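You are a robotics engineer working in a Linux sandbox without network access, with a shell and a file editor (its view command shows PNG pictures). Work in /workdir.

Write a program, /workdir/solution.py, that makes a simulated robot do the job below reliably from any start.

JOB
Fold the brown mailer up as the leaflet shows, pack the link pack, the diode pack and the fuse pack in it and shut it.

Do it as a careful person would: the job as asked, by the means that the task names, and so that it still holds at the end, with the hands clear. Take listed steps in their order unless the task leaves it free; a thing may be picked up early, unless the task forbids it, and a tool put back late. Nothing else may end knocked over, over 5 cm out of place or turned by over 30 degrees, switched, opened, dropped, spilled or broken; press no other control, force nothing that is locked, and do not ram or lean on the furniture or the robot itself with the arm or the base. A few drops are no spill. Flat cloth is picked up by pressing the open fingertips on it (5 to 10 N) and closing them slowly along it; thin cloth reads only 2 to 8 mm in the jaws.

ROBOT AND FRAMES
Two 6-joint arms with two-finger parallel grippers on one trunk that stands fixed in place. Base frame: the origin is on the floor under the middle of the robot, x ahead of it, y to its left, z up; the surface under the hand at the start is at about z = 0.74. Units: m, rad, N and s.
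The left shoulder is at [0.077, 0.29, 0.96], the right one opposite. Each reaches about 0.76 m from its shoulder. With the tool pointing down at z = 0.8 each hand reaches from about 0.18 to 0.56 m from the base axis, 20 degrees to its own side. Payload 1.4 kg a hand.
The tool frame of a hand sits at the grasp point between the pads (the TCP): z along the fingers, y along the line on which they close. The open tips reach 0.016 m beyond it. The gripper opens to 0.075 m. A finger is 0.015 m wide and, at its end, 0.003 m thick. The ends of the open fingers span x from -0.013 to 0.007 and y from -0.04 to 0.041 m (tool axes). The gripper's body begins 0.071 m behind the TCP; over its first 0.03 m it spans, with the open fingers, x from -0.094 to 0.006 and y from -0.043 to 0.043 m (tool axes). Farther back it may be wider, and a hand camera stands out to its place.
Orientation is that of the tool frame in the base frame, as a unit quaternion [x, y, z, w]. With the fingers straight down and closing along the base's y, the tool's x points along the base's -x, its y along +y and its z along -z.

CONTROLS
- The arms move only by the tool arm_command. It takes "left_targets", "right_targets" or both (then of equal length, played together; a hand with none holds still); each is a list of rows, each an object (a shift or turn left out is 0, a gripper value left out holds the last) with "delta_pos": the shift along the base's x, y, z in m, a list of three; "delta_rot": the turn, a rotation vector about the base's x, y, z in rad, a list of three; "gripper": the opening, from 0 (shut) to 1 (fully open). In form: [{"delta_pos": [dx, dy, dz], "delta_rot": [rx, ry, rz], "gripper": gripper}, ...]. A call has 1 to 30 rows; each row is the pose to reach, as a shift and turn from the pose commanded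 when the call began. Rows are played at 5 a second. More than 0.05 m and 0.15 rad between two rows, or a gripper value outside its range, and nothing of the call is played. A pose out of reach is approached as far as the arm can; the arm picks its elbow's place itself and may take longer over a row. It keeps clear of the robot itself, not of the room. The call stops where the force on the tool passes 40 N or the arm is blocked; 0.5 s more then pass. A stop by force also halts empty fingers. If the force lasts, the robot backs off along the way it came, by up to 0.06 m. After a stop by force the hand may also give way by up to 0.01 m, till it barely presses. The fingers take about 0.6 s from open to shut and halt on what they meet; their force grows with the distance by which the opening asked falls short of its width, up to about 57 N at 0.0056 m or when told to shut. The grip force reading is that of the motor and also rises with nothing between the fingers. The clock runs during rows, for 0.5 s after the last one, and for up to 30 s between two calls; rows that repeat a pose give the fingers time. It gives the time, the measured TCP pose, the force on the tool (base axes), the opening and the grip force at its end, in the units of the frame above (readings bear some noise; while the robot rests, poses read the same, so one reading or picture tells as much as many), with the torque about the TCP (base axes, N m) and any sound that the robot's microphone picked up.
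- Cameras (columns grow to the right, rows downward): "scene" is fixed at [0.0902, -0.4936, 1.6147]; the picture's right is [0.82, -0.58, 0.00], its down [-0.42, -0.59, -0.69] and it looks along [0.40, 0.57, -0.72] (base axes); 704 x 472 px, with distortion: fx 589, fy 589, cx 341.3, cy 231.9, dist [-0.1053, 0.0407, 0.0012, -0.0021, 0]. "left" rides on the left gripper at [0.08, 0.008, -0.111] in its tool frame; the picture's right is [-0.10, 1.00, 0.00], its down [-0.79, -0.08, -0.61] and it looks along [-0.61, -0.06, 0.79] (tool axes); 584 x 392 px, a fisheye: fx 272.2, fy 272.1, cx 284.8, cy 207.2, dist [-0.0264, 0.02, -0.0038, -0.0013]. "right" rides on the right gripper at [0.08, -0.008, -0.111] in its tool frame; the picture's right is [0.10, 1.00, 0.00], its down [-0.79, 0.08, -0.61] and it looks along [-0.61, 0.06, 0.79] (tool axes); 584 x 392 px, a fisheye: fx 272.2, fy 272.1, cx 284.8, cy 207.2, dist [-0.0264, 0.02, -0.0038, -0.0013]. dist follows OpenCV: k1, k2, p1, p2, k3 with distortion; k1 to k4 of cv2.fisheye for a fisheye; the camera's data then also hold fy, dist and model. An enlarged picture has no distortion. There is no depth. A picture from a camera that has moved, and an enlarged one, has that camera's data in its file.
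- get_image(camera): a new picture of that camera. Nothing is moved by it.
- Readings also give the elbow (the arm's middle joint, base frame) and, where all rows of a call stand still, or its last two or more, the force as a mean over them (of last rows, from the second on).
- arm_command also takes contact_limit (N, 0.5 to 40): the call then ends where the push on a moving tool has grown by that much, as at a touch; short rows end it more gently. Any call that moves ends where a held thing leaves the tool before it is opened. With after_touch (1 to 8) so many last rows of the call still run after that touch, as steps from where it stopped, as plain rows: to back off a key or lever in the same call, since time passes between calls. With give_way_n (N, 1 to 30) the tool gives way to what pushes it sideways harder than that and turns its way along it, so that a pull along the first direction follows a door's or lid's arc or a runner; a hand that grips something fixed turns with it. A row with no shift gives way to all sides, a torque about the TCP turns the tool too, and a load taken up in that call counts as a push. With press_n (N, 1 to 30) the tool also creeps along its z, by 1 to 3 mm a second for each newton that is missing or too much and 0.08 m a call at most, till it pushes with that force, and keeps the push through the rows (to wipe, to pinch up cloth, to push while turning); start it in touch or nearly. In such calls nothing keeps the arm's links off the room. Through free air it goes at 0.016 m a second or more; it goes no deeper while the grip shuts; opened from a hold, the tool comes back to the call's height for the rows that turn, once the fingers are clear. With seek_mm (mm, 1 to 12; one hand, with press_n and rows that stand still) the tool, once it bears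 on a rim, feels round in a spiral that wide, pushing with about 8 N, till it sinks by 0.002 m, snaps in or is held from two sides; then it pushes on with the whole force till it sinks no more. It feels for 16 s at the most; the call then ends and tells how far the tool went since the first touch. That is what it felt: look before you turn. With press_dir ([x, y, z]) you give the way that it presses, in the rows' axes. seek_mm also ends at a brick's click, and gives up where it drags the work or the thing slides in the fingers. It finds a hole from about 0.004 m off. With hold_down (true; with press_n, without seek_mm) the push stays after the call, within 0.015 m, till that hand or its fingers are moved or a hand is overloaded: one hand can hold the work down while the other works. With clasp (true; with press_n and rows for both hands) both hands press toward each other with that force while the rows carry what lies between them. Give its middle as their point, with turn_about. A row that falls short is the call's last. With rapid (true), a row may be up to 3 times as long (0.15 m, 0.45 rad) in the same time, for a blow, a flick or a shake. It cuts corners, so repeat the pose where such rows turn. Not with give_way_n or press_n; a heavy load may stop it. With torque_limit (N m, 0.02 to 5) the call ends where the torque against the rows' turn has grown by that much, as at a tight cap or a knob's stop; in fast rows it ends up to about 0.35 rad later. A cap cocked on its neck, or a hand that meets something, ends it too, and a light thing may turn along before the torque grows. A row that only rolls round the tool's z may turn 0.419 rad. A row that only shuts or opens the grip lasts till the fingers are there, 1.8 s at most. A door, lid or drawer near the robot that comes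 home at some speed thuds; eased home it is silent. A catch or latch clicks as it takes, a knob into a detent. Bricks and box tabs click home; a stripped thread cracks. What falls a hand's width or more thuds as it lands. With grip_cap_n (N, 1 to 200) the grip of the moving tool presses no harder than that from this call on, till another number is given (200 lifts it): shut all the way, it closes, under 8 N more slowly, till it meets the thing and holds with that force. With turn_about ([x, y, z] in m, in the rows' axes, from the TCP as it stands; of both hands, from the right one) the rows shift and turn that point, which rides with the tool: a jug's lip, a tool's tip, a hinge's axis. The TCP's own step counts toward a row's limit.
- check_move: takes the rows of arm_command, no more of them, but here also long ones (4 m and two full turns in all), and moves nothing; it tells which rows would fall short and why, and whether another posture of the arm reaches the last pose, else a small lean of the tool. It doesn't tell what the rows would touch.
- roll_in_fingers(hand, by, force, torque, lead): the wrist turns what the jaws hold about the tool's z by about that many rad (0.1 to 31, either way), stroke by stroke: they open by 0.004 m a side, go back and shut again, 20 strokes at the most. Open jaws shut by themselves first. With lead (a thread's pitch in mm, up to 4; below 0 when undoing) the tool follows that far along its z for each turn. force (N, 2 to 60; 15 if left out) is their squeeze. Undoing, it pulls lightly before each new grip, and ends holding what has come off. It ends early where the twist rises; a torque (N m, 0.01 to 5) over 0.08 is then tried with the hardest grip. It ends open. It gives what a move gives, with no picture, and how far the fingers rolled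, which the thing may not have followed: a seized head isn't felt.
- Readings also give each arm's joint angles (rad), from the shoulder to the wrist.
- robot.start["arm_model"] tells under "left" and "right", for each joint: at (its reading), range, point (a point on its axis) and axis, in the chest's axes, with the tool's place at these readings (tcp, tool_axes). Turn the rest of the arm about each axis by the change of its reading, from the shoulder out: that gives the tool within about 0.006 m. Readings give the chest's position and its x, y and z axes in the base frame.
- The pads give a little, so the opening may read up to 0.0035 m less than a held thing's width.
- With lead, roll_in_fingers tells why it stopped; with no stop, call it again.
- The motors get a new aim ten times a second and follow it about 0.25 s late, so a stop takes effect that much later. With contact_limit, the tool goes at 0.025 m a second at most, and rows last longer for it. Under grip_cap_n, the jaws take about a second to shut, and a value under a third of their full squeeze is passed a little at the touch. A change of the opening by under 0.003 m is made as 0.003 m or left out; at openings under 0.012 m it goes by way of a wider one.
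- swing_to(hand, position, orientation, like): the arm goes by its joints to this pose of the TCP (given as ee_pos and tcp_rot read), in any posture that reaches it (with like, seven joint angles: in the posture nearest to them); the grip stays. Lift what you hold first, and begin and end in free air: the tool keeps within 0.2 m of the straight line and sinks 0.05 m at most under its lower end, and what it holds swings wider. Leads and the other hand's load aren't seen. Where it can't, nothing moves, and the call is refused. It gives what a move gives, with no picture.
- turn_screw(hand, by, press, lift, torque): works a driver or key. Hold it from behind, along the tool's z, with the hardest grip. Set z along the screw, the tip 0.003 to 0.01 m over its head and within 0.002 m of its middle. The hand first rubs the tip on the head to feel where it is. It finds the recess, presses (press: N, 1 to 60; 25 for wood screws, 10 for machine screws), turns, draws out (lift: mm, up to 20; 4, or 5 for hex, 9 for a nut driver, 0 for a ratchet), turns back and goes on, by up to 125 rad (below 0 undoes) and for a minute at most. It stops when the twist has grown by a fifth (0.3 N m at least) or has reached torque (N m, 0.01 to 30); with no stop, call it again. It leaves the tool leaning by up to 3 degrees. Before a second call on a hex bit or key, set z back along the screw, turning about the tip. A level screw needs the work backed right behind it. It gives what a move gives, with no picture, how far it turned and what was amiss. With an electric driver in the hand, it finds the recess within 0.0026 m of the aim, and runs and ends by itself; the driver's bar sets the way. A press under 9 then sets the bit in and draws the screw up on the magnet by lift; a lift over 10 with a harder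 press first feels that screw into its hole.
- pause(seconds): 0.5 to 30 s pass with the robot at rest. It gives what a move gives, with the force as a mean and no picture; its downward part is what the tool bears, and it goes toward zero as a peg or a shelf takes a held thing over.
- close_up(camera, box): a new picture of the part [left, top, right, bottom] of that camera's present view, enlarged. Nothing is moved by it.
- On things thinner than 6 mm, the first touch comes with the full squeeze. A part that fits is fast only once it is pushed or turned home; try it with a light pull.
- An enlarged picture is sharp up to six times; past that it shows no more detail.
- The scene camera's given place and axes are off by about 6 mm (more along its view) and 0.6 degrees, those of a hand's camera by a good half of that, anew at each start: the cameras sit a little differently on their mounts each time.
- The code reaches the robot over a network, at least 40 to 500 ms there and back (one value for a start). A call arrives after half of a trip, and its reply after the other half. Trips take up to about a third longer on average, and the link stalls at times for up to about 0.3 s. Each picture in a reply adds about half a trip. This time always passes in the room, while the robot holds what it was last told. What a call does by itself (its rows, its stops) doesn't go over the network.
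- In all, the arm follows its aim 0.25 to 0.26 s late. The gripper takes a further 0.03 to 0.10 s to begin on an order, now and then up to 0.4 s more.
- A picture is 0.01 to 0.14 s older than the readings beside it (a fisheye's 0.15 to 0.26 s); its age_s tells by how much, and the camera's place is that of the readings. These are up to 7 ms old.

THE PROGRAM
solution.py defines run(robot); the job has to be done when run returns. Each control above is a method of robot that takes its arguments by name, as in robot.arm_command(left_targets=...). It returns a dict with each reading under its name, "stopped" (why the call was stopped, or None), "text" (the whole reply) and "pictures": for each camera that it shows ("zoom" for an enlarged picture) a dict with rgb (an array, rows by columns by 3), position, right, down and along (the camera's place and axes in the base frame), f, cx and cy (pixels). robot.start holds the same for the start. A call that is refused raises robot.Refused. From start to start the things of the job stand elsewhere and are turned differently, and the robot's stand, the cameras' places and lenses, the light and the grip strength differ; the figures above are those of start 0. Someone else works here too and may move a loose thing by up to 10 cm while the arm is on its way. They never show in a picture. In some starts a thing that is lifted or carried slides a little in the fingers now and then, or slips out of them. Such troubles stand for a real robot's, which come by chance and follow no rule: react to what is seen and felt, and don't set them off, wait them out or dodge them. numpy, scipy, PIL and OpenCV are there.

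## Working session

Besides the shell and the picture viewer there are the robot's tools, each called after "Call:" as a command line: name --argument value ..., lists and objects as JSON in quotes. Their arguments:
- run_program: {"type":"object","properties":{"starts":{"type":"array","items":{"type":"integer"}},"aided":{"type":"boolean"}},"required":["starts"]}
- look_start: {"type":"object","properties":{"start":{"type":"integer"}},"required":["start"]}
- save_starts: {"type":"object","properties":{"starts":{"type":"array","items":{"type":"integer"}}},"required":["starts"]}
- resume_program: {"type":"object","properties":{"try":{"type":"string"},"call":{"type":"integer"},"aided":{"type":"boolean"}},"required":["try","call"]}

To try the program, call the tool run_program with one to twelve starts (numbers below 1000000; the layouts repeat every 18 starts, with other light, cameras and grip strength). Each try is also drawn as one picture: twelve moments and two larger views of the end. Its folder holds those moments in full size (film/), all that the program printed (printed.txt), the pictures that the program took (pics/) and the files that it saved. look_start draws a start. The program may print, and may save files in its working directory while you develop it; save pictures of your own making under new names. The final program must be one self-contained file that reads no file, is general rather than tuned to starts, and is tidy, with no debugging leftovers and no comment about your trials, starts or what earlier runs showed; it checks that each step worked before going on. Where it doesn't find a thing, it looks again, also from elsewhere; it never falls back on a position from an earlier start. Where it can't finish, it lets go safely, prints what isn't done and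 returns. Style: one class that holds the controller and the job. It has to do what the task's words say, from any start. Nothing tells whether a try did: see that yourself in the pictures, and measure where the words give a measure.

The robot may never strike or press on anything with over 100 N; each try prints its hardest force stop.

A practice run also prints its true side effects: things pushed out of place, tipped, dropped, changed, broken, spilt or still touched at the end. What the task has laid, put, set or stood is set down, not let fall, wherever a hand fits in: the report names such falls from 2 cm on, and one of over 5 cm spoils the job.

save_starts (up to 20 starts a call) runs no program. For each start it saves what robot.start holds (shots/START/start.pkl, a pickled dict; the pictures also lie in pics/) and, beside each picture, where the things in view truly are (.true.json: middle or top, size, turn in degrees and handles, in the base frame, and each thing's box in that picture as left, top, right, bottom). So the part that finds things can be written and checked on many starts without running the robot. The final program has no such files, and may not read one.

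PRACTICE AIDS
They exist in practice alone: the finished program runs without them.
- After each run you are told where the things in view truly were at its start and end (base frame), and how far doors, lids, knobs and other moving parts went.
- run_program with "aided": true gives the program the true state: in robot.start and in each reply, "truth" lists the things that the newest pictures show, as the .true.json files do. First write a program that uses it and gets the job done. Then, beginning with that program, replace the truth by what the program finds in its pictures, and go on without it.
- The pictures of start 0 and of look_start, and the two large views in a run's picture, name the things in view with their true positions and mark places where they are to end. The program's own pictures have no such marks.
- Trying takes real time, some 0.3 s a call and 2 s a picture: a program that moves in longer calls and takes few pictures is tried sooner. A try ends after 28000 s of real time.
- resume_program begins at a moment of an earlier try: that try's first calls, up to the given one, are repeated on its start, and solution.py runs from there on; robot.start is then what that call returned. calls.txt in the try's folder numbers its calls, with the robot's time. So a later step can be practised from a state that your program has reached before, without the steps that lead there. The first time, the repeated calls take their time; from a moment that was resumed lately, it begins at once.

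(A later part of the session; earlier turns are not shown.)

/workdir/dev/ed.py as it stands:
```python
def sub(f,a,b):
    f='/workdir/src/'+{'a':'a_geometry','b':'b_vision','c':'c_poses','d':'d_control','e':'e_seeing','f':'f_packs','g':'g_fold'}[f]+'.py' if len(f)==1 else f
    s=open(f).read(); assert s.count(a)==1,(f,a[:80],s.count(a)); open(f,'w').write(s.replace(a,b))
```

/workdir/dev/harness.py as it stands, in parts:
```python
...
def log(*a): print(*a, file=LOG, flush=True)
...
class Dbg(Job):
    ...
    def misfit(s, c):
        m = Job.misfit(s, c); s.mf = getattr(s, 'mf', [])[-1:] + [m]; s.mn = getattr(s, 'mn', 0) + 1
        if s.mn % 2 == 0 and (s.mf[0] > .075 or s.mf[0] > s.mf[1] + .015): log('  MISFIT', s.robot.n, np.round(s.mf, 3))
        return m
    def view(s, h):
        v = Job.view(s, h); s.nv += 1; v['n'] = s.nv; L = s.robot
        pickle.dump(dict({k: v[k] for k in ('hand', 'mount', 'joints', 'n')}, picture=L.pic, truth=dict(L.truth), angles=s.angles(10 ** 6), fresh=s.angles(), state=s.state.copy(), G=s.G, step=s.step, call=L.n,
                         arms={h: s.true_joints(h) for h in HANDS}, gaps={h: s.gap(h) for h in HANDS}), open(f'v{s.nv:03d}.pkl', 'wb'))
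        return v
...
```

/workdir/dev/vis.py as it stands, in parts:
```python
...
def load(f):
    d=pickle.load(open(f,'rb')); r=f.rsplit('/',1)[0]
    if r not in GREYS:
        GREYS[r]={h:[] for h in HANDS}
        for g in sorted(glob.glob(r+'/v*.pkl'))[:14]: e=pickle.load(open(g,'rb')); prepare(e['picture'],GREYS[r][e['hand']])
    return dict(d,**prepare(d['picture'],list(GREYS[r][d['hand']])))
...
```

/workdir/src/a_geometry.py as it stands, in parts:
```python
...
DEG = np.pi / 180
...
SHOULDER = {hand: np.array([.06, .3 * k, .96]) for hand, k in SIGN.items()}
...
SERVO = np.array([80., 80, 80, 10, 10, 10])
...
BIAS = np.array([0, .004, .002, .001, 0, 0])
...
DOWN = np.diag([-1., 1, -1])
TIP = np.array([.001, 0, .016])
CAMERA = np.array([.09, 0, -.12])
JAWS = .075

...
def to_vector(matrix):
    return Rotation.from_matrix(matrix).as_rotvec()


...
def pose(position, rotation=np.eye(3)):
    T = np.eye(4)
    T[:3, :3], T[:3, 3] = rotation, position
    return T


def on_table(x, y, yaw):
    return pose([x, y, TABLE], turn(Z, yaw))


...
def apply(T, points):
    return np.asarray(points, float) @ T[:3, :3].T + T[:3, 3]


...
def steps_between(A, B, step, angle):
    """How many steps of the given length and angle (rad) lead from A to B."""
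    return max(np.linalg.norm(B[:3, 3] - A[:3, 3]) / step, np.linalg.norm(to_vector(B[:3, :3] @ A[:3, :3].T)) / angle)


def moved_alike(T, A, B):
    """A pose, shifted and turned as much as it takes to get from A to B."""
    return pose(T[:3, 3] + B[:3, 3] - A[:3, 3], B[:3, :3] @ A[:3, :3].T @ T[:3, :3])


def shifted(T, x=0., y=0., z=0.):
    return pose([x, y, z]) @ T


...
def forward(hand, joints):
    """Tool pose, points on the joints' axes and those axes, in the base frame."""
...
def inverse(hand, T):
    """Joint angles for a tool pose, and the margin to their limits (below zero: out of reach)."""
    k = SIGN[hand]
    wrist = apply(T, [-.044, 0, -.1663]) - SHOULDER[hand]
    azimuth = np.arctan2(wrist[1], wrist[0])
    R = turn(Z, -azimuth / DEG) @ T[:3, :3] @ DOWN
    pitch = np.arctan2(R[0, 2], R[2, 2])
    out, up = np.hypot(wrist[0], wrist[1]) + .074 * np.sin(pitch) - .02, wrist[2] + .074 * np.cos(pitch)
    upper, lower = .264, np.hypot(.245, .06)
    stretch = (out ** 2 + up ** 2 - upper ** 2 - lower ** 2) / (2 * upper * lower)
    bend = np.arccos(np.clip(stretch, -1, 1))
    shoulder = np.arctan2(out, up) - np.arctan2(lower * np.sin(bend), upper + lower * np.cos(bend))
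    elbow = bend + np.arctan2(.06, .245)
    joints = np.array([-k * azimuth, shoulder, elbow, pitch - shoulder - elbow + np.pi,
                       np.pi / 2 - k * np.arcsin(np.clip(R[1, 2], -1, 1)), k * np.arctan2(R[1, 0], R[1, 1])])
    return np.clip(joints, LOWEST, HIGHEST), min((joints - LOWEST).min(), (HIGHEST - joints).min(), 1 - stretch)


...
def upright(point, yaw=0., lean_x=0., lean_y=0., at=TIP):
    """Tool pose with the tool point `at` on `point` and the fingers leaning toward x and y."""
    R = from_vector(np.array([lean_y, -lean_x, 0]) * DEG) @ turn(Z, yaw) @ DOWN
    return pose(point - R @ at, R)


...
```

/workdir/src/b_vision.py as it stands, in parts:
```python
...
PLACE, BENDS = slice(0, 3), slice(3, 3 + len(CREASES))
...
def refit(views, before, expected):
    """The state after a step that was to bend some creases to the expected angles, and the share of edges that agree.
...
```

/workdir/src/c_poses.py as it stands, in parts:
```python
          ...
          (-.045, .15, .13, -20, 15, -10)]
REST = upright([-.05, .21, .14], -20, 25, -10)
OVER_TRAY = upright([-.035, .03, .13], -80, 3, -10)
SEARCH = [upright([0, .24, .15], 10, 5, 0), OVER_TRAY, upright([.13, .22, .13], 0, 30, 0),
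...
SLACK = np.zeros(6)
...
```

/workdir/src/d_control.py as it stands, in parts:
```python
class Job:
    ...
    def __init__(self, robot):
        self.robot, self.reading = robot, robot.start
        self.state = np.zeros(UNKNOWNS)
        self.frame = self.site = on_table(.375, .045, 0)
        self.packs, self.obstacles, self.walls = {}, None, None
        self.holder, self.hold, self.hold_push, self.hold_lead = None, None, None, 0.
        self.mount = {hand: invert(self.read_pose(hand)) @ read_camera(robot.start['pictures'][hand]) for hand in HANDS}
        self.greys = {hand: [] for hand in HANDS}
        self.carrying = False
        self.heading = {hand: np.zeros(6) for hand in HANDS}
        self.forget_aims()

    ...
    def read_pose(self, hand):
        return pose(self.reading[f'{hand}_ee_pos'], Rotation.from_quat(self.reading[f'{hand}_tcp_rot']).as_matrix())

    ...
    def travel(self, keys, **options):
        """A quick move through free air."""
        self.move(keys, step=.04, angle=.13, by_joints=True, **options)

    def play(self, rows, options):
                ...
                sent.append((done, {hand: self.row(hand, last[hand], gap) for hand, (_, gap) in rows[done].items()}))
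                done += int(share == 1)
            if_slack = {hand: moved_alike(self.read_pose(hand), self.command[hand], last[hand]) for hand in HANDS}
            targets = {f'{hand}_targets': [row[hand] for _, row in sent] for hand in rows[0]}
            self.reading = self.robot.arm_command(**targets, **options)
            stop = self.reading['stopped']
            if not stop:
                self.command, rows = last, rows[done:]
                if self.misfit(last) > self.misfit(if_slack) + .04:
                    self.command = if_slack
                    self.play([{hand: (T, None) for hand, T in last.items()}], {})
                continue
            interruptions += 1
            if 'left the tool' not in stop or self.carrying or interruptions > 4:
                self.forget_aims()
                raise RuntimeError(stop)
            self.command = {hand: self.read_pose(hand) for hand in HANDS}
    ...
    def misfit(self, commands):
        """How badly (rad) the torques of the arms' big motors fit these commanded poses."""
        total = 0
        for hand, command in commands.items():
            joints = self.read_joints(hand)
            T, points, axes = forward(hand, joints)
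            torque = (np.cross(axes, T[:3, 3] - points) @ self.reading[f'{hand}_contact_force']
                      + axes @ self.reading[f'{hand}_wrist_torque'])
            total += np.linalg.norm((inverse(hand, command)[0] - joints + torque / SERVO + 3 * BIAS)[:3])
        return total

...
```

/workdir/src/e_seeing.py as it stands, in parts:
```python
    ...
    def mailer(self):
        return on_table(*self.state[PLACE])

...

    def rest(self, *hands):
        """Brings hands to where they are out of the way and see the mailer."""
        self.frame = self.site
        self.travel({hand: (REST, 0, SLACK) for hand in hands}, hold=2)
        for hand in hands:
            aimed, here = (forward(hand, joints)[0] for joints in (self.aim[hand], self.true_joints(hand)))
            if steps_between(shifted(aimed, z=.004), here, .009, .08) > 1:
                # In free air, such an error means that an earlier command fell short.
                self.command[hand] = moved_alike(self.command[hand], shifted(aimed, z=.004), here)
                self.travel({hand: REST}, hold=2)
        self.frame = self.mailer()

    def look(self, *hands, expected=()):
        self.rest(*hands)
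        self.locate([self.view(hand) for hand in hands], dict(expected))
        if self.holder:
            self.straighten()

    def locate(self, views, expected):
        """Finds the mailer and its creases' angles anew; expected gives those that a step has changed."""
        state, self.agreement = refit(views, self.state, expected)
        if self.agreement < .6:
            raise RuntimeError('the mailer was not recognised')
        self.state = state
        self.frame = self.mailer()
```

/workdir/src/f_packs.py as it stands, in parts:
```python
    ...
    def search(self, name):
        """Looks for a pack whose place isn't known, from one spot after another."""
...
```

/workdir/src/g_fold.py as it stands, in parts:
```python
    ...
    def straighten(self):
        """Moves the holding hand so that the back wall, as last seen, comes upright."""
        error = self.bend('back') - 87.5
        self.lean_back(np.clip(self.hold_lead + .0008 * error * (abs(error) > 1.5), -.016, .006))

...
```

```bash
cd /workdir; cat > /tmp/a.py <<'E'
import re,glob,numpy as np
np.set_printoptions(precision=1,suppress=True)
for f in sorted(glob.glob('/workdir/runs/07[15]*/log.txt')):
    out=f.split('/')[3]
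    for H in 'LR':
        for fn in ('survey','rest','fold_back_ear|fold_front_ear|push_flap|grip_front|take_lid'):
            E=[];last=None
            for l in open(f):
                m=re.match(r'\s+\d+ t\d+ (\w+) ',l)
                if not m: continue
                first=m[1]!=last; last=m[1]
                if re.fullmatch(fn,m[1]) and (first or fn in('survey','rest')):
                    e=re.search(H+r'\([^)]*\)e\(([^)]*)\)',l)
                    if e: E.append(eval(e[1].replace('-0,','0,')))
            E=np.array(E,float)
            out+=f' {H if fn=="survey" else ""}{np.median(E,0)}'.replace('  ',' ')
    print(out)
E
python3 /tmp/a.py
```

```text
071_start0 L[0. 1. 0.] [-1. 2. 0.] [-4.5 4. -6. ] R[0. 0. 0.] [1. 0. 4.] [-2. 2. -3.]
071_start10 L[0. 1. 0.] [1. 0. 5.] [-1.5 1.5 -1.5] R[0. 0. 0.] [1. 0. 3.] [-1.5 0.5 -2. ]
071_start12 L[0. 0. 1.] [-1. 2. 2.] [-4. 3. -6.] R[1. 0. 1.] [-1. -0.5 4. ] [-2.5 2. -2. ]
071_start3 L[0. 0. 0.] [-1.  1.5 2. ] [-4. 3. -5.] R[ 0. -1. 2.] [-1. 0. 3.] [-4. 3. -3.]
071_start5 L[1. 0. 0.] [-1. 2. 3.] [-4.  4.5 -4. ] R[0. 0. 0.] [ 1.5 -2.  5. ] [-2. 2. -3.]
075_start1 L[0. 0. 0.] [0. 0. 1.] [-3. 3. -6.] R[ 0. -1. 1.] [0. 0. 2.] [ 1.5 -1. -3. ]
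075_start11 L[0. 0. 1.] [0. 1. 2.] [-2. 3. -5.] R[0. 0. 0.] [ 1. -1. 4.] [-1.  0.5 -3. ]
075_start13 L[0. 0. 1.] [0. 1. 0.] [-3. 4. -8.] R[0. 0. 1.] [1. 0. 4.] [-2. 1. -3.]
075_start16 L[1. 0. 0.] [-1. 1. 1.] [-3. 2. -6.] R[0. 0. 1.] [ 1. -1. 4.] [-1.  1.5 -3. ]
075_start6 L[0. 0. 1.] [0.5 0.5 2. ] [-2. 2. -4.] R[ 1. -1. 1.] [ 1. -1. 5.] [ 0. 1. -3.]
075_start7 L[0. 1. 1.] [3. 5. 2.] [ 0. 4. -6.] R[0. 0. 0.] [-2.5 -5.5 4. ] nan
numpy/_core/fromnumeric.py:3860: RuntimeWarning: Mean of empty slice.
  return _methods._mean(a, axis=axis, dtype=dtype,
numpy/_core/_methods.py:144: RuntimeWarning: invalid value encountered in scalar divide
  ret = ret.dtype.type(ret / rcount)
```

```bash
cd /workdir; grep -n " rest \|TEXT\|^==" runs/075_start7/log.txt | sed 's/g[0-9.]*f\[[^]]*\]//g; s/ box.*//' | cut -c1-150 | head -48
```

```text
1:== 0 find the blank call 0 t 0
11:== 1 make room call 21 t 35
21:  30 t60 rest R(-49,209,144)e(1,-1,4)
31:  39 t81 rest R(-50,210,144)e(-0,0,4)
41:  48 t98 rest R(-49,208,142)e(1,-2,2)
43:== 2 bring the blank call 48 t 98
54:  58 t119 rest L(-47,215,142)e(3,5,2) R(-55,205,144)e(-5,-5,4)
64:  69 t138 rest L(-46,215,143)e(4,5,3) R(-52,203,144)e(-2,-7,4)
66:== 3 lift the left flap call 71 t 138
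76:  80 t163 rest L(-47,217,142)e(3,7,2)
78:== 4 lift the right flap call 81 t 163
89:  90 t187 rest R(-54,204,144)e(-4,-6,4)
91:== 5 lift the front call 91 t 187
104:  100 t217 rest R(-54,204,144)e(-4,-6,4)
106:== 6 raise the front call 101 t 217
118:  112 t263 rest L(-48,217,142)e(2,7,2) R(-53,203,145)e(-3,-7,5)
120:== 7 raise the back call 114 t 263
142:  130 t308 rest L(-47,215,141)e(3,5,1)
145:== 8 take lid left call 132 t 311
151:  137 t327 rest L(-47,215,142)e(3,5,2)
153:  139 t335 rest R(-52,201,145)e(-2,-9,5)
154:  140 t337 rest R(-53,208,144)e(-3,-2,4)
```

```bash
cd /workdir; sed -n 43,56p runs/075_start7/log.txt | cut -c1-200
```

```text
== 2 bring the blank call 48 t 98
  MISFIT 49 [0.076 0.228]
  49 t102 bring L(393,295,72)e(-2,0,-1)g0.0f[-7,0,0] R(458,-30,65)e(-3,3,-8)g0.0f[3,-2,0] box(-0,-0)0 
  LOC v21 [ 0.43   0.166 14.179] 0.2s 0.99 off(-2,-2)-0.1 
  MISFIT 52 [0.129 0.058]
  53 t107 drag L(391,297,1)e(-4,2,-2)g0.0f[-3,-1,16] R(458,-34,-2)e(-3,-1,-5)g0.0f[0,3,11] box(-2,-2)-0 
  54 t112 drag L(382,236,2)e(2,11,-1)g0.0f[4,4,4] R(377,36,2)e(-3,-9,-1)g0.0f[6,-6,6] box(-47,-45)-11 
  55 t113 drag L(379,228,2)e(6,12,-1)g0.0f[6,3,6] R(373,44,2)e(-7,-10,-1)g0.0f[6,-6,5] box(-51,-51)-11 
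  MISFIT 56 [0.081 0.09 ]
  56 t114 drag L(379,227,2)e(10,12,-1)g0.0f[7,3,6] R(372,45,0)e(-11,-10,-3)g0.0f[-3,-1,9] box(-51,-51)-11 
  57 t117 drag L(386,233,61)e(7,6,-1)g0.0f[1,0,-2] R(372,37,61)e(-1,-8,1)g0.0f[-1,0,-3] box(-51,-51)-11 
  58 t119 rest L(-47,215,142)e(3,5,2)g0.0f[4,-1,1] R(-55,205,144)e(-5,-5,4)g0.0f[2,-4,0] box(12,14)3 
  LOC v23 [0.391 0.104 2.505] 1.4s 0.91 off(1,0)0.6 
  MISFIT 61 [0.107 0.132]
```

```bash
cd /workdir; cat > /tmp/a.py <<'E'
import re,glob,pickle
exec(open('/workdir/src/a_geometry.py').read())
np.set_printoptions(precision=1,suppress=True,linewidth=200)
def mis(j,hand):
    r=j['reading']; q=np.delete(r[f'{hand}_joint angles'],2); T,points,axes=forward(hand,q)
    tau=np.cross(axes,T[:3,3]-points)@r[f'{hand}_contact_force']+axes@r[f'{hand}_wrist_torque']
    P=forward(hand,q-tau/SERVO-3*BIAS)[0]; read=pose(r[f'{hand}_ee_pos'],Rotation.from_quat(r[f'{hand}_tcp_rot']).as_matrix())
    C=j['command'][hand]; E=moved_alike(read,T,P)
    w=lambda T: apply(T,[-.044,0,-.1663])
    return 1000*(w(C)-w(E)), to_vector(C[:3,:3]@E[:3,:3].T)/DEG, 1000*(w(C)-w(read))
for r in ('075_start7','075_start6','075_start16','075_start1'):
    print(r)
    for h in HANDS:
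        print(' ',' '.join(f"{f[-6:-4]}:"+','.join(f'{x:.0f}' for x in mis(pickle.load(open(f,'rb'))['job'],h)[0]) for f in sorted(glob.glob(f'/workdir/runs/{r}/state*.pkl'))))
E
python3 /tmp/a.py
```

```text
075_start7
  00:2,1,-5 01:-0,2,-3 02:1,1,-5 03:1,0,5 04:6,-0,10 05:-0,-2,2 06:-1,-1,0 07:3,-1,5 08:3,-2,7
  00:1,-0,-6 01:-1,-1,1 02:6,4,10 03:8,-1,9 04:4,-2,3 05:6,0,6 06:9,-1,8 07:4,-3,2 08:-2,-7,-5
075_start6
  00:0,0,-5 01:2,1,1 02:3,1,-2 03:4,2,2 04:6,2,4 05:-0,1,-4 06:-1,-0,-4 07:6,1,4 08:4,0,2 09:3,2,-1 10:7,3,-1 11:-9,-2,-10 12:4,4,1 13:6,-3,6 14:8,0,9 15:5,-1,7 16:-1,1,-1 17:1,2,1 18:2,1,2 19:1,1,0 20:6,2,6 21:-6,-6,-13
  00:1,0,-6 01:-3,-2,-2 02:3,4,6 03:3,6,7 04:1,3,1 05:6,4,5 06:4,3,4 07:6,3,6 08:0,-3,-0 09:-1,-1,-3 10:4,0,6 11:5,3,7 12:5,3,8 13:-8,2,-8 14:5,-0,2 15:-7,-0,-7 16:6,-0,5 17:8,7,16 18:9,6,14 19:6,3,13 20:5,4,11 21:4,4,8
075_start16
  00:0,-1,-5 01:-0,1,-2 02:3,1,1 03:7,1,7 04:8,1,6 05:2,2,0 06:4,1,2 07:4,1,2 08:6,-1,5 09:4,2,-1 10:8,2,-1 11:6,0,0 12:5,2,1 13:4,-4,8 14:6,-1,9 15:7,-1,9 16:1,-2,-1 17:0,-2,0 18:2,-2,0 19:2,-2,-0 20:6,-1,8 21:-7,-1,-11 22:7,4,3 23:-9,-6,-13 24:8,-3,11 25:7,-3,9 26:5,-3,8
  00:2,1,-7 01:-3,-2,-2 02:4,4,6 03:9,4,9 04:5,3,4 05:7,3,9 06:7,2,6 07:1,-1,-0 08:-1,-1,-1 09:4,2,6 10:7,4,11 11:3,2,6 12:5,2,8 13:-7,-1,-11 14:5,-0,2 15:1,-1,-2 16:0,-1,-5 17:9,4,11 18:7,3,9 19:9,3,9 20:3,0,1 21:2,-0,2 22:5,5,6 23:1,1,-1 24:6,6,2 25:-2,-0,-7 26:6,2,6
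075_start1
  00:0,-2,-4 01:-1,1,-0 02:8,-1,4 03:-1,2,-0 04:4,3,4 05:3,3,2 06:3,3,3 07:4,2,7 08:-3,-0,-2 09:-6,0,-9 10:7,4,-2 11:5,6,-2 12:5,4,3 13:5,-3,8 14:7,-1,12 15:5,-2,9 16:3,2,2 17:2,2,2 18:-0,-2,-11 19:1,-1,-7 20:9,1,5 21:-10,-10,-14 22:-3,-2,-9 23:-11,-10,-18
  00:0,1,-6 01:-0,-3,-2 02:7,6,8 03:-3,-1,-2 04:-2,1,-0 05:5,6,7 06:5,7,6 07:-2,1,-0 08:-6,-3,1 09:6,5,14 10:4,0,7 11:6,3,7 12:5,4,9 13:-9,1,-13 14:2,0,-1 15:-14,4,-17 16:7,-2,0 17:7,5,11 18:2,5,9 19:-3,-3,-7 20:1,-1,-3 21:0,-2,-4 22:6,1,8 23:-1,-2,-14
```

```bash
cd /workdir; cat > /tmp/a.py <<'E'
import re,glob,numpy as np
np.set_printoptions(precision=1,suppress=True,linewidth=200)
for H in 'LR':
  for f in sorted(glob.glob('/workdir/runs/07[15]*/log.txt')):
    E=[]
    for l in open(f):
        if re.match(r'\s+\d+ t\d+ rest ',l):
            e=re.search(H+r'\([^)]*\)e\(([^)]*)\)',l)
            if e: E.append(eval(e[1].replace('-0,','0,')))
    E=np.array(E,float); d=np.linalg.norm(E-[0,0,3],axis=1)
    print(H,f.split('/')[3],' '.join(f'{x:.0f}' for x in d))
E
python3 /tmp/a.py; grep -c "" runs/07[15]*/log.txt >/dev/null; grep -h "left the tool" runs/07[15]*/log.txt | wc -l; for f in runs/07[15]*/log.txt; do grep MISFIT $f | awk -v f=$f '{gsub(/[\[\]]/,""); if ($3-$4>0.04) print f, $2, $3, $4}' | while read ff n a b; do echo "$(basename $(dirname $ff)) $n $a $b $(grep -A3 "MISFIT $n " $ff | grep -v MISFIT | head -1 | cut -c1-110)"; done; done
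```

```text
L 071_start0 4 5 3 3 3 4 6 4 4 5 6 6 7 12 10
L 071_start10 1 3 1 3 2 2 2 2 2 5 3 4 6 2 3 1 3
L 071_start12 1 3 11 10 2 8 4 4 2 3 4 5 4 7 12 3 4 2 7
L 071_start3 3 3 2 2 8 4 5 3 1 4 2 3 2 2
L 071_start5 5 4 4 4 4 3 4 3 2 3 1 3 4 10 10
L 075_start1 2 2 15 8 20 8 3 2 9 6 4 5 4 5 2 5 2
L 075_start11 1 2 1 3 4 3 2 2 3 5 1 2 2 4 2
L 075_start13 2 2 4 2 3 2 2 5 6 4 6 7 7 5 6 10 9
L 075_start16 1 2 1 2 1 3 3 3 3 5 3 4 3 4
L 075_start6 6 4 4 5 3 4 1 3 2 2 1 1 13 9
L 075_start7 6 6 8 7 6 6
R 071_start0 3 4 2 2 2 2 2 3 4 1 2 5 3 3 8 10 8
R 071_start10 1 3 2 2 3 1 2 2 1 1 3 1 4 5 7 0 2 1 2 1 6 3 4
R 071_start12 3 2 5 3 4 4 4 8 9 6 3 3 4 6 10 7 4 5 7 8 6 2
R 071_start3 2 2 5 1 10 16 3 2 3 3 5 8 8 9 9 2 2 1 0 5 2
R 071_start5 2 4 4 5 4 4 4 2 4 3 2 5 4 9 13 2
R 075_start1 4 2 10 20 9 5 5 5 6 12 8 4 8 8 10 8 5 2 14 2 7 6 7 10 8 4 2 3 9 4 2
R 075_start11 5 3 2 2 2 1 5 3 1 2 5 3 3 3 1 3 2 4 3
R 075_start13 2 3 2 2 2 1 1 1 4 2 1 1 1
R 075_start16 3 4 3 3 2 3 3 1 3 4 3 2 2 1 3 3 1 2 2
R 075_start6 2 3 3 4 4 4 4 3 4 4 4 2 2 3 2 2 3 2 4 5 5 9 6 9 13 5 5
R 075_start7 2 1 2 7 7 7 7 8 9 4
8
071_start12 105 0.142 0.094   TEXT 106 None ['stops so far: 1, the hardest at 40 N']
071_start12 106 0.1 0.044   TEXT 107 None ['stops so far: 1, the hardest at 40 N']
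071_start12 113 0.098 0.057   TEXT 114 None ['stops so far: 1, the hardest at 40 N']
071_start12 279 1.104 0.185   TEXT 280 None ['stops so far: 2, the hardest at 40 N']
071_start12 280 0.093 0.049   TEXT 281 None ['stops so far: 2, the hardest at 40 N']
071_start3 92 0.095 0.052   93 t182 raise_back L(-7,3,79)e(1,3,-9)g0.0f[-2,3,0] box(-13,7)2 tilt8 front=87 back=7 lid=10 lfe=-12 rfe=-12
075_start1 55 0.093 0.052   56 t86 drag L(410,191,-2)e(-18,1,-5)g0.0f[-3,-1,17] R(423,85,-2)e(-5,5,-5)g0.0f[-5,6,22] box(5,4)-2 
075_start1 60 0.196 0.075   61 t94 rest L(-40,207,154)e(10,-3,14)g0.0f[0,-1,-1] R(-47,208,152)e(3,-2,12)g0.0f[0,-2,-3] box(-10,-7)3 
075_start1 69 0.133 0.037   70 t104 drag L(408,192,-3)e(-20,2,-6)g0.0f[-5,1,17] R(423,83,-1)e(-5,3,-4)g0.0f[-7,5,18] box(7,4)-1 
075_start1 124 0.108 0.06   125 t222 grip L(-61,59,40)e(-4,-1,-6)g2.5f[1,0,11] box(-1,2)0 front=90 lfe=-12 li=21 rfe=-12 ri=21
075_start1 284 0.32 0.22   286 t558 hover R(556,299,79)e(-15,-4,-8)g0.0f[11,-1,-1] box(2,2)-0 front=89 lid=-1 lbe=90 lo=90 lt=88 li=91 
075_start1 285 0.163 0.099   286 t558 hover R(556,299,79)e(-15,-4,-8)g0.0f[11,-1,-1] box(2,2)-0 front=89 lid=-1 lbe=90 lo=90 lt=88 li=91 
075_start1 332 0.068 0.025   333 t636 carry R(505,249,1)e(0,7,-6)g44.5f[-1,1,12] [diod(515,-250,749)24,0] box(0,0)-0 lbe=90 lo=90 lt=88 l
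075_start6 352 0.157 0.094   353 t831 fold_tuck R(100,31,219)e(6,-4,-1)g0.0f[-11,3,-2] [link(387,34,756)6,5] [diod(384,88,756)-177,5] [fu
075_start6 358 0.109 0.056   359 t852 sweep R(24,37,165)e(2,14,-6)g0.0f[5,-3,1] L(30,95,66)e(-31,14,-67)g2.6f[6,0,6] [link(360,39,786)9,8
075_start6 361 0.095 0.049   362 t860 rest R(-51,210,152)e(-1,-0,12)g0.0f[4,-1,0] [link(341,49,786)6,87] [diod(336,100,786)-174,87] [fuse
075_start6 365 0.148 0.075   366 t874 fold_tuck R(89,126,234)e(-5,1,5)g0.0f[-8,0,-1] [link(293,66,785)7,67] [diod(287,117,785)-173,67] [f
075_start6 383 0.07 0.027   384 t934 sweep R(26,38,143)e(1,18,-27)g0.0f[1,0,3] L(50,116,97)e(-11,35,-36)g2.2f[-2,-2,2] [link(256,91,784)
075_start6 386 0.064 0.016   387 t943 rest R(-56,216,142)e(-6,6,2)g0.0f[2,1,-3] box(-38,29)-1 tilt58 front=90 back=89 lid=57 tuck=19 lfe=
075_start7 52 0.129 0.058   53 t107 drag L(391,297,1)e(-4,2,-2)g0.0f[-3,-1,16] R(458,-34,-2)e(-3,-1,-5)g0.0f[0,3,11] box(-2,-2)-0 
```

```bash
cd /workdir; sed -n 95,196p src/f_packs.py
```

```text
    def hover(self, hand, name, T, gap):
        """Goes over a pose at a pack and looks again; gives the pose as it now is, or None if the pack has gone."""
        self.frame, before = pose([0, 0, TABLE]), self.packs[name]
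        T = invert(self.frame) @ T
        high = max(.07, min(.14, self.tip(hand)[2] - T[2, 3]))
        self.travel({hand: [(sided(hand, shifted(T, z=z)), gap) for z in (high, .07)]}, hold=2)
        self.packs[name] = now = find_pack([self.view(hand)], self.state, name)
        if now is None or np.hypot(*np.subtract(now[:2], before[:2])) > .025:
            return None
        turned = (now[2] - before[2] + 90) % 180 - 90
        T = pose([*now[:2], 0], turn(Z, turned)) @ pose([-before[0], -before[1], 0]) @ T
        return sided(hand, T) if abs(turned) < 20 else None

    def slide(self, name, hand, press, shift):
        """Draws a pack over the table with the shut fingertips on its top."""
        T = self.hover(hand, name, press, 0)
        if T is not None:
            self.drag({hand: T}, {hand: np.array([shift[0], SIGN[hand] * shift[1], 0])}, 3, 1)
            self.packs[name] = find_pack([self.view(hand)], self.state, name)
        self.rest(hand)

    def search(self, name):
        """Looks for a pack whose place isn't known, from one spot after another."""
        for T in SEARCH * 2:
            for hand in sorted(HANDS, key=lambda hand: -SIGN[hand] * SLOTS[name]):
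                if self.packs[name]:
                    return
                self.frame = self.site
                self.travel({hand: (T, 0)}, hold=2)
                self.packs[name] = find_pack([self.view(hand)], self.state, name)
                self.rest(hand)
        if not self.packs[name]:
            raise RuntimeError(f'the {name} was not found')

    def is_packed(self, name):
        x, y, _ = apply(invert(self.mailer()), [*self.packs[name][:2], TABLE])
        return abs(x) < .04 and abs(y) < .085

    def pack(self, name):
        """Puts one pack in the tray and sees that it lies there."""
        for _ in range(8):
            self.search(name)
            if self.is_packed(name):
                return
            grasp = self.grasp(self.packs[name])
            if grasp is None:
                way = self.plan_slide(name, np.zeros(GRID.shape[:2]))[1]
                if way is None:
                    break
                self.slide(name, *way)
                continue
            hand = self.hand_for(self.packs[name][1])
            T = self.hover(hand, name, grasp, JAWS)
            try:
                if T is not None:
                    self.carry(hand, name, T)
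            except RuntimeError:
                self.carrying = False
                self.withdraw(hand)
                self.packs[name] = find_pack([self.view(hand)], self.state, name)
            self.look(hand)
        raise RuntimeError(f'the {name} could not be packed')

    def holds_pack(self, hand):
        return .012 < self.gap(hand) < .052

    def carry(self, hand, name, T):
        """Takes a pack and lays it in the tray; if that fails time and again, it is put back."""
        frame = self.frame
        self.move({hand: [shifted(T, z=.03), shifted(T, z=.012), shifted(T, z=.005), T]}, step=.02)
        self.move({hand: (T, 0)}, hold=4, grip_cap_n=22)
        for _ in range(3):
            if not self.holds_pack(hand):
                raise RuntimeError('the pack is not in the grip')
            try:
                return self.lay_in(hand, name)
            except RuntimeError:
                self.wait(1)
        self.frame = frame
        self.travel({hand: [shifted(self.here(hand), z=.08), shifted(T, z=.1)]})
        self.move({hand: [shifted(T, z=.012), shifted(T, z=.004)]}, step=.02)
        raise RuntimeError('the pack would not go in')

    def lay_in(self, hand, name):
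        y = SIGN[hand] * SLOTS[name]
        end = astride([.007, y, .0125 + .076 * abs(y)], 33, 190 * y)
        self.carrying, self.frame = True, self.mailer()
        T = self.here(hand)
        self.move({hand: shifted(T, z=.04)}, step=.02)
        self.travel({hand: [shifted(T, z=max(.04, .095 - apply(T, TIP)[2])), shifted(end, -.05, .2 - y, .095)]})
        self.locate([self.view(OTHER[hand])], {})
        if not self.holds_pack(hand):
            raise RuntimeError('the pack has slipped out')
        self.travel({hand: shifted(end, -.03, -.3 * y, .095)})
        self.move({hand: [shifted(end, -.008, -.25 * y, .075), shifted(end, 0, -.15 * y, .025), shifted(end, z=.008),
                          end]}, step=.02, hold=1)
        self.carrying = False
        self.move({hand: (end, self.gap(hand) + .009)}, hold=2)
        self.move({hand: [shifted(end, z=.02), shifted(end, -.008, -.25 * y, .07), shifted(end, -.035, -.3 * y, .11)]},
                  step=.025)
        self.travel({hand: (OVER_TRAY, JAWS)}, hold=2)
        self.packs[name] = find_pack([self.view(hand)], self.state, name)
```

```bash
cd /workdir; cp -r src src_075; cat > /tmp/e.py <<'E'
exec(open('/workdir/dev/ed.py').read())
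# ---- controller
sub('a','''TIP = np.array([.001, 0, .016])
''','''TIP = np.array([.001, 0, .016])
WRIST = np.array([-.044, 0, -.1663])
''')
sub('a','apply(T, [-.044, 0, -.1663]) - SHOULDER','apply(T, WRIST) - SHOULDER')
sub('d','self.misfit(if_slack) + .04:','self.misfit(if_slack) + .025 ** 2:')
sub('d','''"""How badly (rad) the torques of the arms' big motors fit these commanded poses."""''','''"""Squared distance of these commanded poses from those that the motors' torques point to."""''')
sub('d','''            total += np.linalg.norm((inverse(hand, command)[0] - joints + torque / SERVO + 3 * BIAS)[:3])
''','''            felt = moved_alike(self.read_pose(hand), T, forward(hand, joints - torque / SERVO - 3 * BIAS)[0])
            total += np.sum((apply(command, WRIST) - apply(felt, WRIST)) ** 2)
''')
sub('d','''        self.holder, self.hold, self.hold_push, self.hold_lead = None, None, None, 0.
''','''        self.holder, self.held, self.hold, self.hold_push, self.hold_lead = None, None, None, None, 0.
''')
sub('d','''        self.carrying = False
        self.heading''','''        self.carrying, self.attempt = False, 0
        self.heading''')
# ---- seeing
sub('e','''    def rest(self, *hands):
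        """Brings hands to where they are out of the way and see the mailer."""
        self.frame = self.site
        self.travel({hand: (REST, 0, SLACK) for hand in hands}, hold=2)
''','''    def rest(self, *hands, at=LOOKOUTS[0]):
        """Brings hands to where they are out of the way and see the mailer."""
        self.frame = self.site
        self.travel({hand: (at, 0, SLACK) for hand in hands}, hold=2)
''')
sub('e','''steps_between(shifted(aimed, z=.004), here, .009, .08) > 1:''','''steps_between(shifted(aimed, z=.003), here, .007, .08) > 1:''')
sub('e','''shifted(aimed, z=.004), here)
                self.travel({hand: REST}, hold=2)''','''shifted(aimed, z=.003), here)
                self.travel({hand: at}, hold=2)''')
sub('e','''        self.rest(*hands)
        self.locate([self.view(hand) for hand in hands], dict(expected))
        if self.holder:
            self.straighten()

    def locate(self, views, expected):
        """Finds the mailer and its creases' angles anew; expected gives those that a step has changed."""
        state, self.agreement = refit(views, self.state, expected)
        if self.agreement < .6:
            raise RuntimeError('the mailer was not recognised')
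        self.state = state
        self.frame = self.mailer()
''','''        """Finds the mailer with these hands' cameras, from one lookout after another."""
        views = []
        for lookout in LOOKOUTS:
            self.rest(*hands, at=lookout)
            views += [self.view(hand) for hand in hands]
            if self.locate(views, dict(expected)) or self.locate(views[-len(hands):], dict(expected)):
                break
        else:
            raise RuntimeError('the mailer was not recognised')
        if self.holder and self.held != 'wing':
            self.straighten()

    def locate(self, views, expected):
        """Finds the mailer and its creases' angles anew, if it can; expected gives those that a step has changed."""
        state, self.agreement = refit(views, self.state, expected)
        if self.agreement >= .6:
            self.state, self.frame = state, on_table(*state[PLACE])
        return self.agreement >= .6
''')
sub('e','''            if self.locate(views, dict(expected)) or self.locate(views[-len(hands):], dict(expected)):
''','''            if self.locate(views[-2 * len(hands):], dict(expected)):
''')
sub('c','''REST = upright([-.05, .21, .14], -20, 25, -10)
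''','''LOOKOUTS = [upright([-.05, .21, .14], -20, 25, -10), upright([-.07, .19, .17], -40, 20, -20),
            upright([-.01, .25, .15], 0, 15, -20)]
''')
E
python3 /tmp/e.py; grep -n "REST\|self.locate" src/*.py dev/harness.py dev/dry*.py | cut -c1-150; sed -n 1,94p src/f_packs.py
```

```text
src/e_seeing.py:60:            if self.locate(views[-2 * len(hands):], dict(expected)):
src/f_packs.py:185:        self.locate([self.view(OTHER[hand])], {})
src/g_fold.py:40:            self.locate([self.view(hand) for hand in HANDS], {})
src/g_fold.py:116:        self.locate([self.view(LEFT)], {'back': 22, 'lid': 4, 'right wing': 22})
dev/dry3.py:21:    def rest(s,*hands): s.frame=s.site; s.travel({h:(N.REST,0,N.SLACK) for h in hands},hold=2); s.frame=s.mailer()
    # ------------------------------------------------------------------ the table and the packs

    def drag(self, keys, shifts, force, pull):
        """Presses fingertips on a flat thing and, if it is there, draws each of them over the table by its shift."""
        self.move({hand: [(shifted(T, z=.008), 0), shifted(T, z=.004), (T, 0, -2 * Z), (T, 0, -force * Z)]
                   for hand, T in keys.items()}, step=.015)
        if all(self.tip(hand)[2] > apply(T, TIP)[2] - .007 for hand, T in keys.items()):
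            ends = {hand: self.tip(hand) + shifts[hand] for hand in keys}
            pushes = {hand: pull * unit(shifts[hand]) - force * Z for hand in keys}
            self.move({hand: [(T, 0, pushes[hand]), shifted(T, *shifts[hand])] for hand, T in keys.items()}, step=.008)
            for _ in range(2):
                self.move({hand: shifted(self.aimed(hand), *np.clip(ends[hand] - self.tip(hand), -.015, .015)[:2])
                           for hand in keys}, step=.008)
        self.move({hand: [(self.here(hand), 0, SLACK), shifted(self.here(hand), z=.06)] for hand in keys}, step=.015)

    def pack_cells(self, *names):
        packs = [self.packs[name] for name in names if self.packs[name]]
        return drawn([placed([footprint(size)], *place)[0] for *place, size in packs])

    def work_room(self, x, y):
        """The cells that the blank and the fingers need for folding at this place."""
        return drawn(placed([*BLANK, FLAP_ROOM, FORK_ROOM], x, y, 0) + placed([FLAP_ROOM], TRAY_X, y, 0))

    def choose_site(self):
        """Picks the place for folding: in easy reach of both arms and clear of other things."""
        obstacles, packs = self.obstacles * (GRID[..., 0] > .25), self.pack_cells(*PACKS)

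        def cost(place):
            room = self.work_room(*place)
            crowded = (obstacles * np.maximum(room, drawn(placed([ELBOW_ROOM], *place, 0)))).sum()
            return crowded + .05 * (packs * room).sum() + 200 * np.linalg.norm(np.subtract(place, (.375, .055)))

        places = [(x, y) for x in np.arange(.34, .381, .004) for y in np.arange(.01, .091, .005)]
        self.site = on_table(*min(places, key=cost), 0)

    def clear_site(self):
        """Slides the packs out of the blank's way and the fingers'."""
        self.choose_site()
        way = [place_of(blend(self.mailer(), self.site, share)) for share in np.linspace(0, 1, 8)]
        swept = [outline for place in way for outline in placed(BLANK, *place)] + placed([BEHIND_LID], *way[-1])
        room = np.maximum(self.work_room(*self.site[:2, 3]), drawn(swept))
        for _ in range(7):
            for name in PACKS:
                self.search(name)
            crowding = {name: (self.pack_cells(name) * room).sum() for name in PACKS}
            plans = [(*self.plan_slide(name, room), name) for name in PACKS if crowding[name] > 3]
            plans = [plan for plan in plans if plan[1] is not None]
            if not plans:
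                return
            _, way, name = min(plans, key=lambda plan: plan[0])
            self.slide(name, *way)

    def hand_for(self, y):
        return LEFT if y > self.site[1, 3] else RIGHT

    def grasp(self, pack):
        """A base-frame pose in which the hand on its side can take a pack by its long sides, or None."""
        x, y, yaw, size = pack
        hand = self.hand_for(y)
        poses = [on_table(x, y, yaw + flip) @ upright([.003, 0, size[2] - .01], 0, 33) for flip in (0, 180)]
        poses = [T for T in poses if self.reachable(hand, T) and self.reachable(hand, shifted(T, z=.07))
                 and SIGN[hand] * (apply(T, CAMERA)[1] - self.site[1, 3]) > .185]
        return max(poses, key=lambda T: inverse(hand, T)[1], default=None)

    def plan_slide(self, name, room):
        """Cost and way (hand, fingertip pose, shift) of the best slide of a pack off these cells and into reach."""
        x, y, yaw, size = self.packs[name]
        hand = self.hand_for(y)
        mailer = BLANK if self.bend('back') < 45 else [footprint((.15, .24))]
        others = self.pack_cells(*set(PACKS) - {name}) + drawn(placed(mailer, *self.state[PLACE]))
        shape = stamp(placed([footprint(size, .005)], 0, 0, yaw))
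        bumps = covered(self.obstacles + .3 * others, shape)
        shifts = square_grid(.2, .008).reshape(-1, 2)
        paths = on_grid(bumps, np.linspace(0, 1, 25)[:, None, None] * shifts + [x, y])
        costs = (paths.max(0) + paths[-1] + .5 * on_grid(covered(room, shape), shifts + [x, y])
                 + 60 * np.linalg.norm(shifts, axis=1)
                 + 400 * np.maximum(0, np.linalg.norm(shifts + [x, y] - SHOULDER[hand][:2], axis=1) - .56))
        heading = np.arctan2(y - SHOULDER[hand][1], x - SHOULDER[hand][0]) / DEG
        near_end = ((np.array(size[:2]) / 2 - .011) / (np.abs(turn(Z, heading - yaw)[:2, 0]) + 1e-6)).min()
        presses = [on_table(x, y, heading) @ upright([-back, 0, size[2]], 0, lean)
                   for back in (0, near_end) for lean in (10, 20, 0, 30, 38, -10, 45)]
        presses = [T for T in presses if self.reachable(hand, T) and self.reachable(hand, shifted(T, z=.07))]
        unreached = 5 if room.any() else 100
        best = (np.inf, None)
        for cost, shift in sorted(zip(costs, map(tuple, shifts))):
            if cost >= best[0]:
                break
            nearer = np.add(shift, .015 * unit(np.array(shift)))
            press = next((T for T in presses if self.reachable(hand, shifted(T, *shift))), None)
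            if press is not None:
                cost += unreached * any(self.grasp((x + dx, y + dy, yaw, size)) is None for dx, dy in (shift, nearer))
                best = min(best, (cost, (hand, press, shift) if any(shift) else None), key=lambda plan: plan[0])
        return best
```

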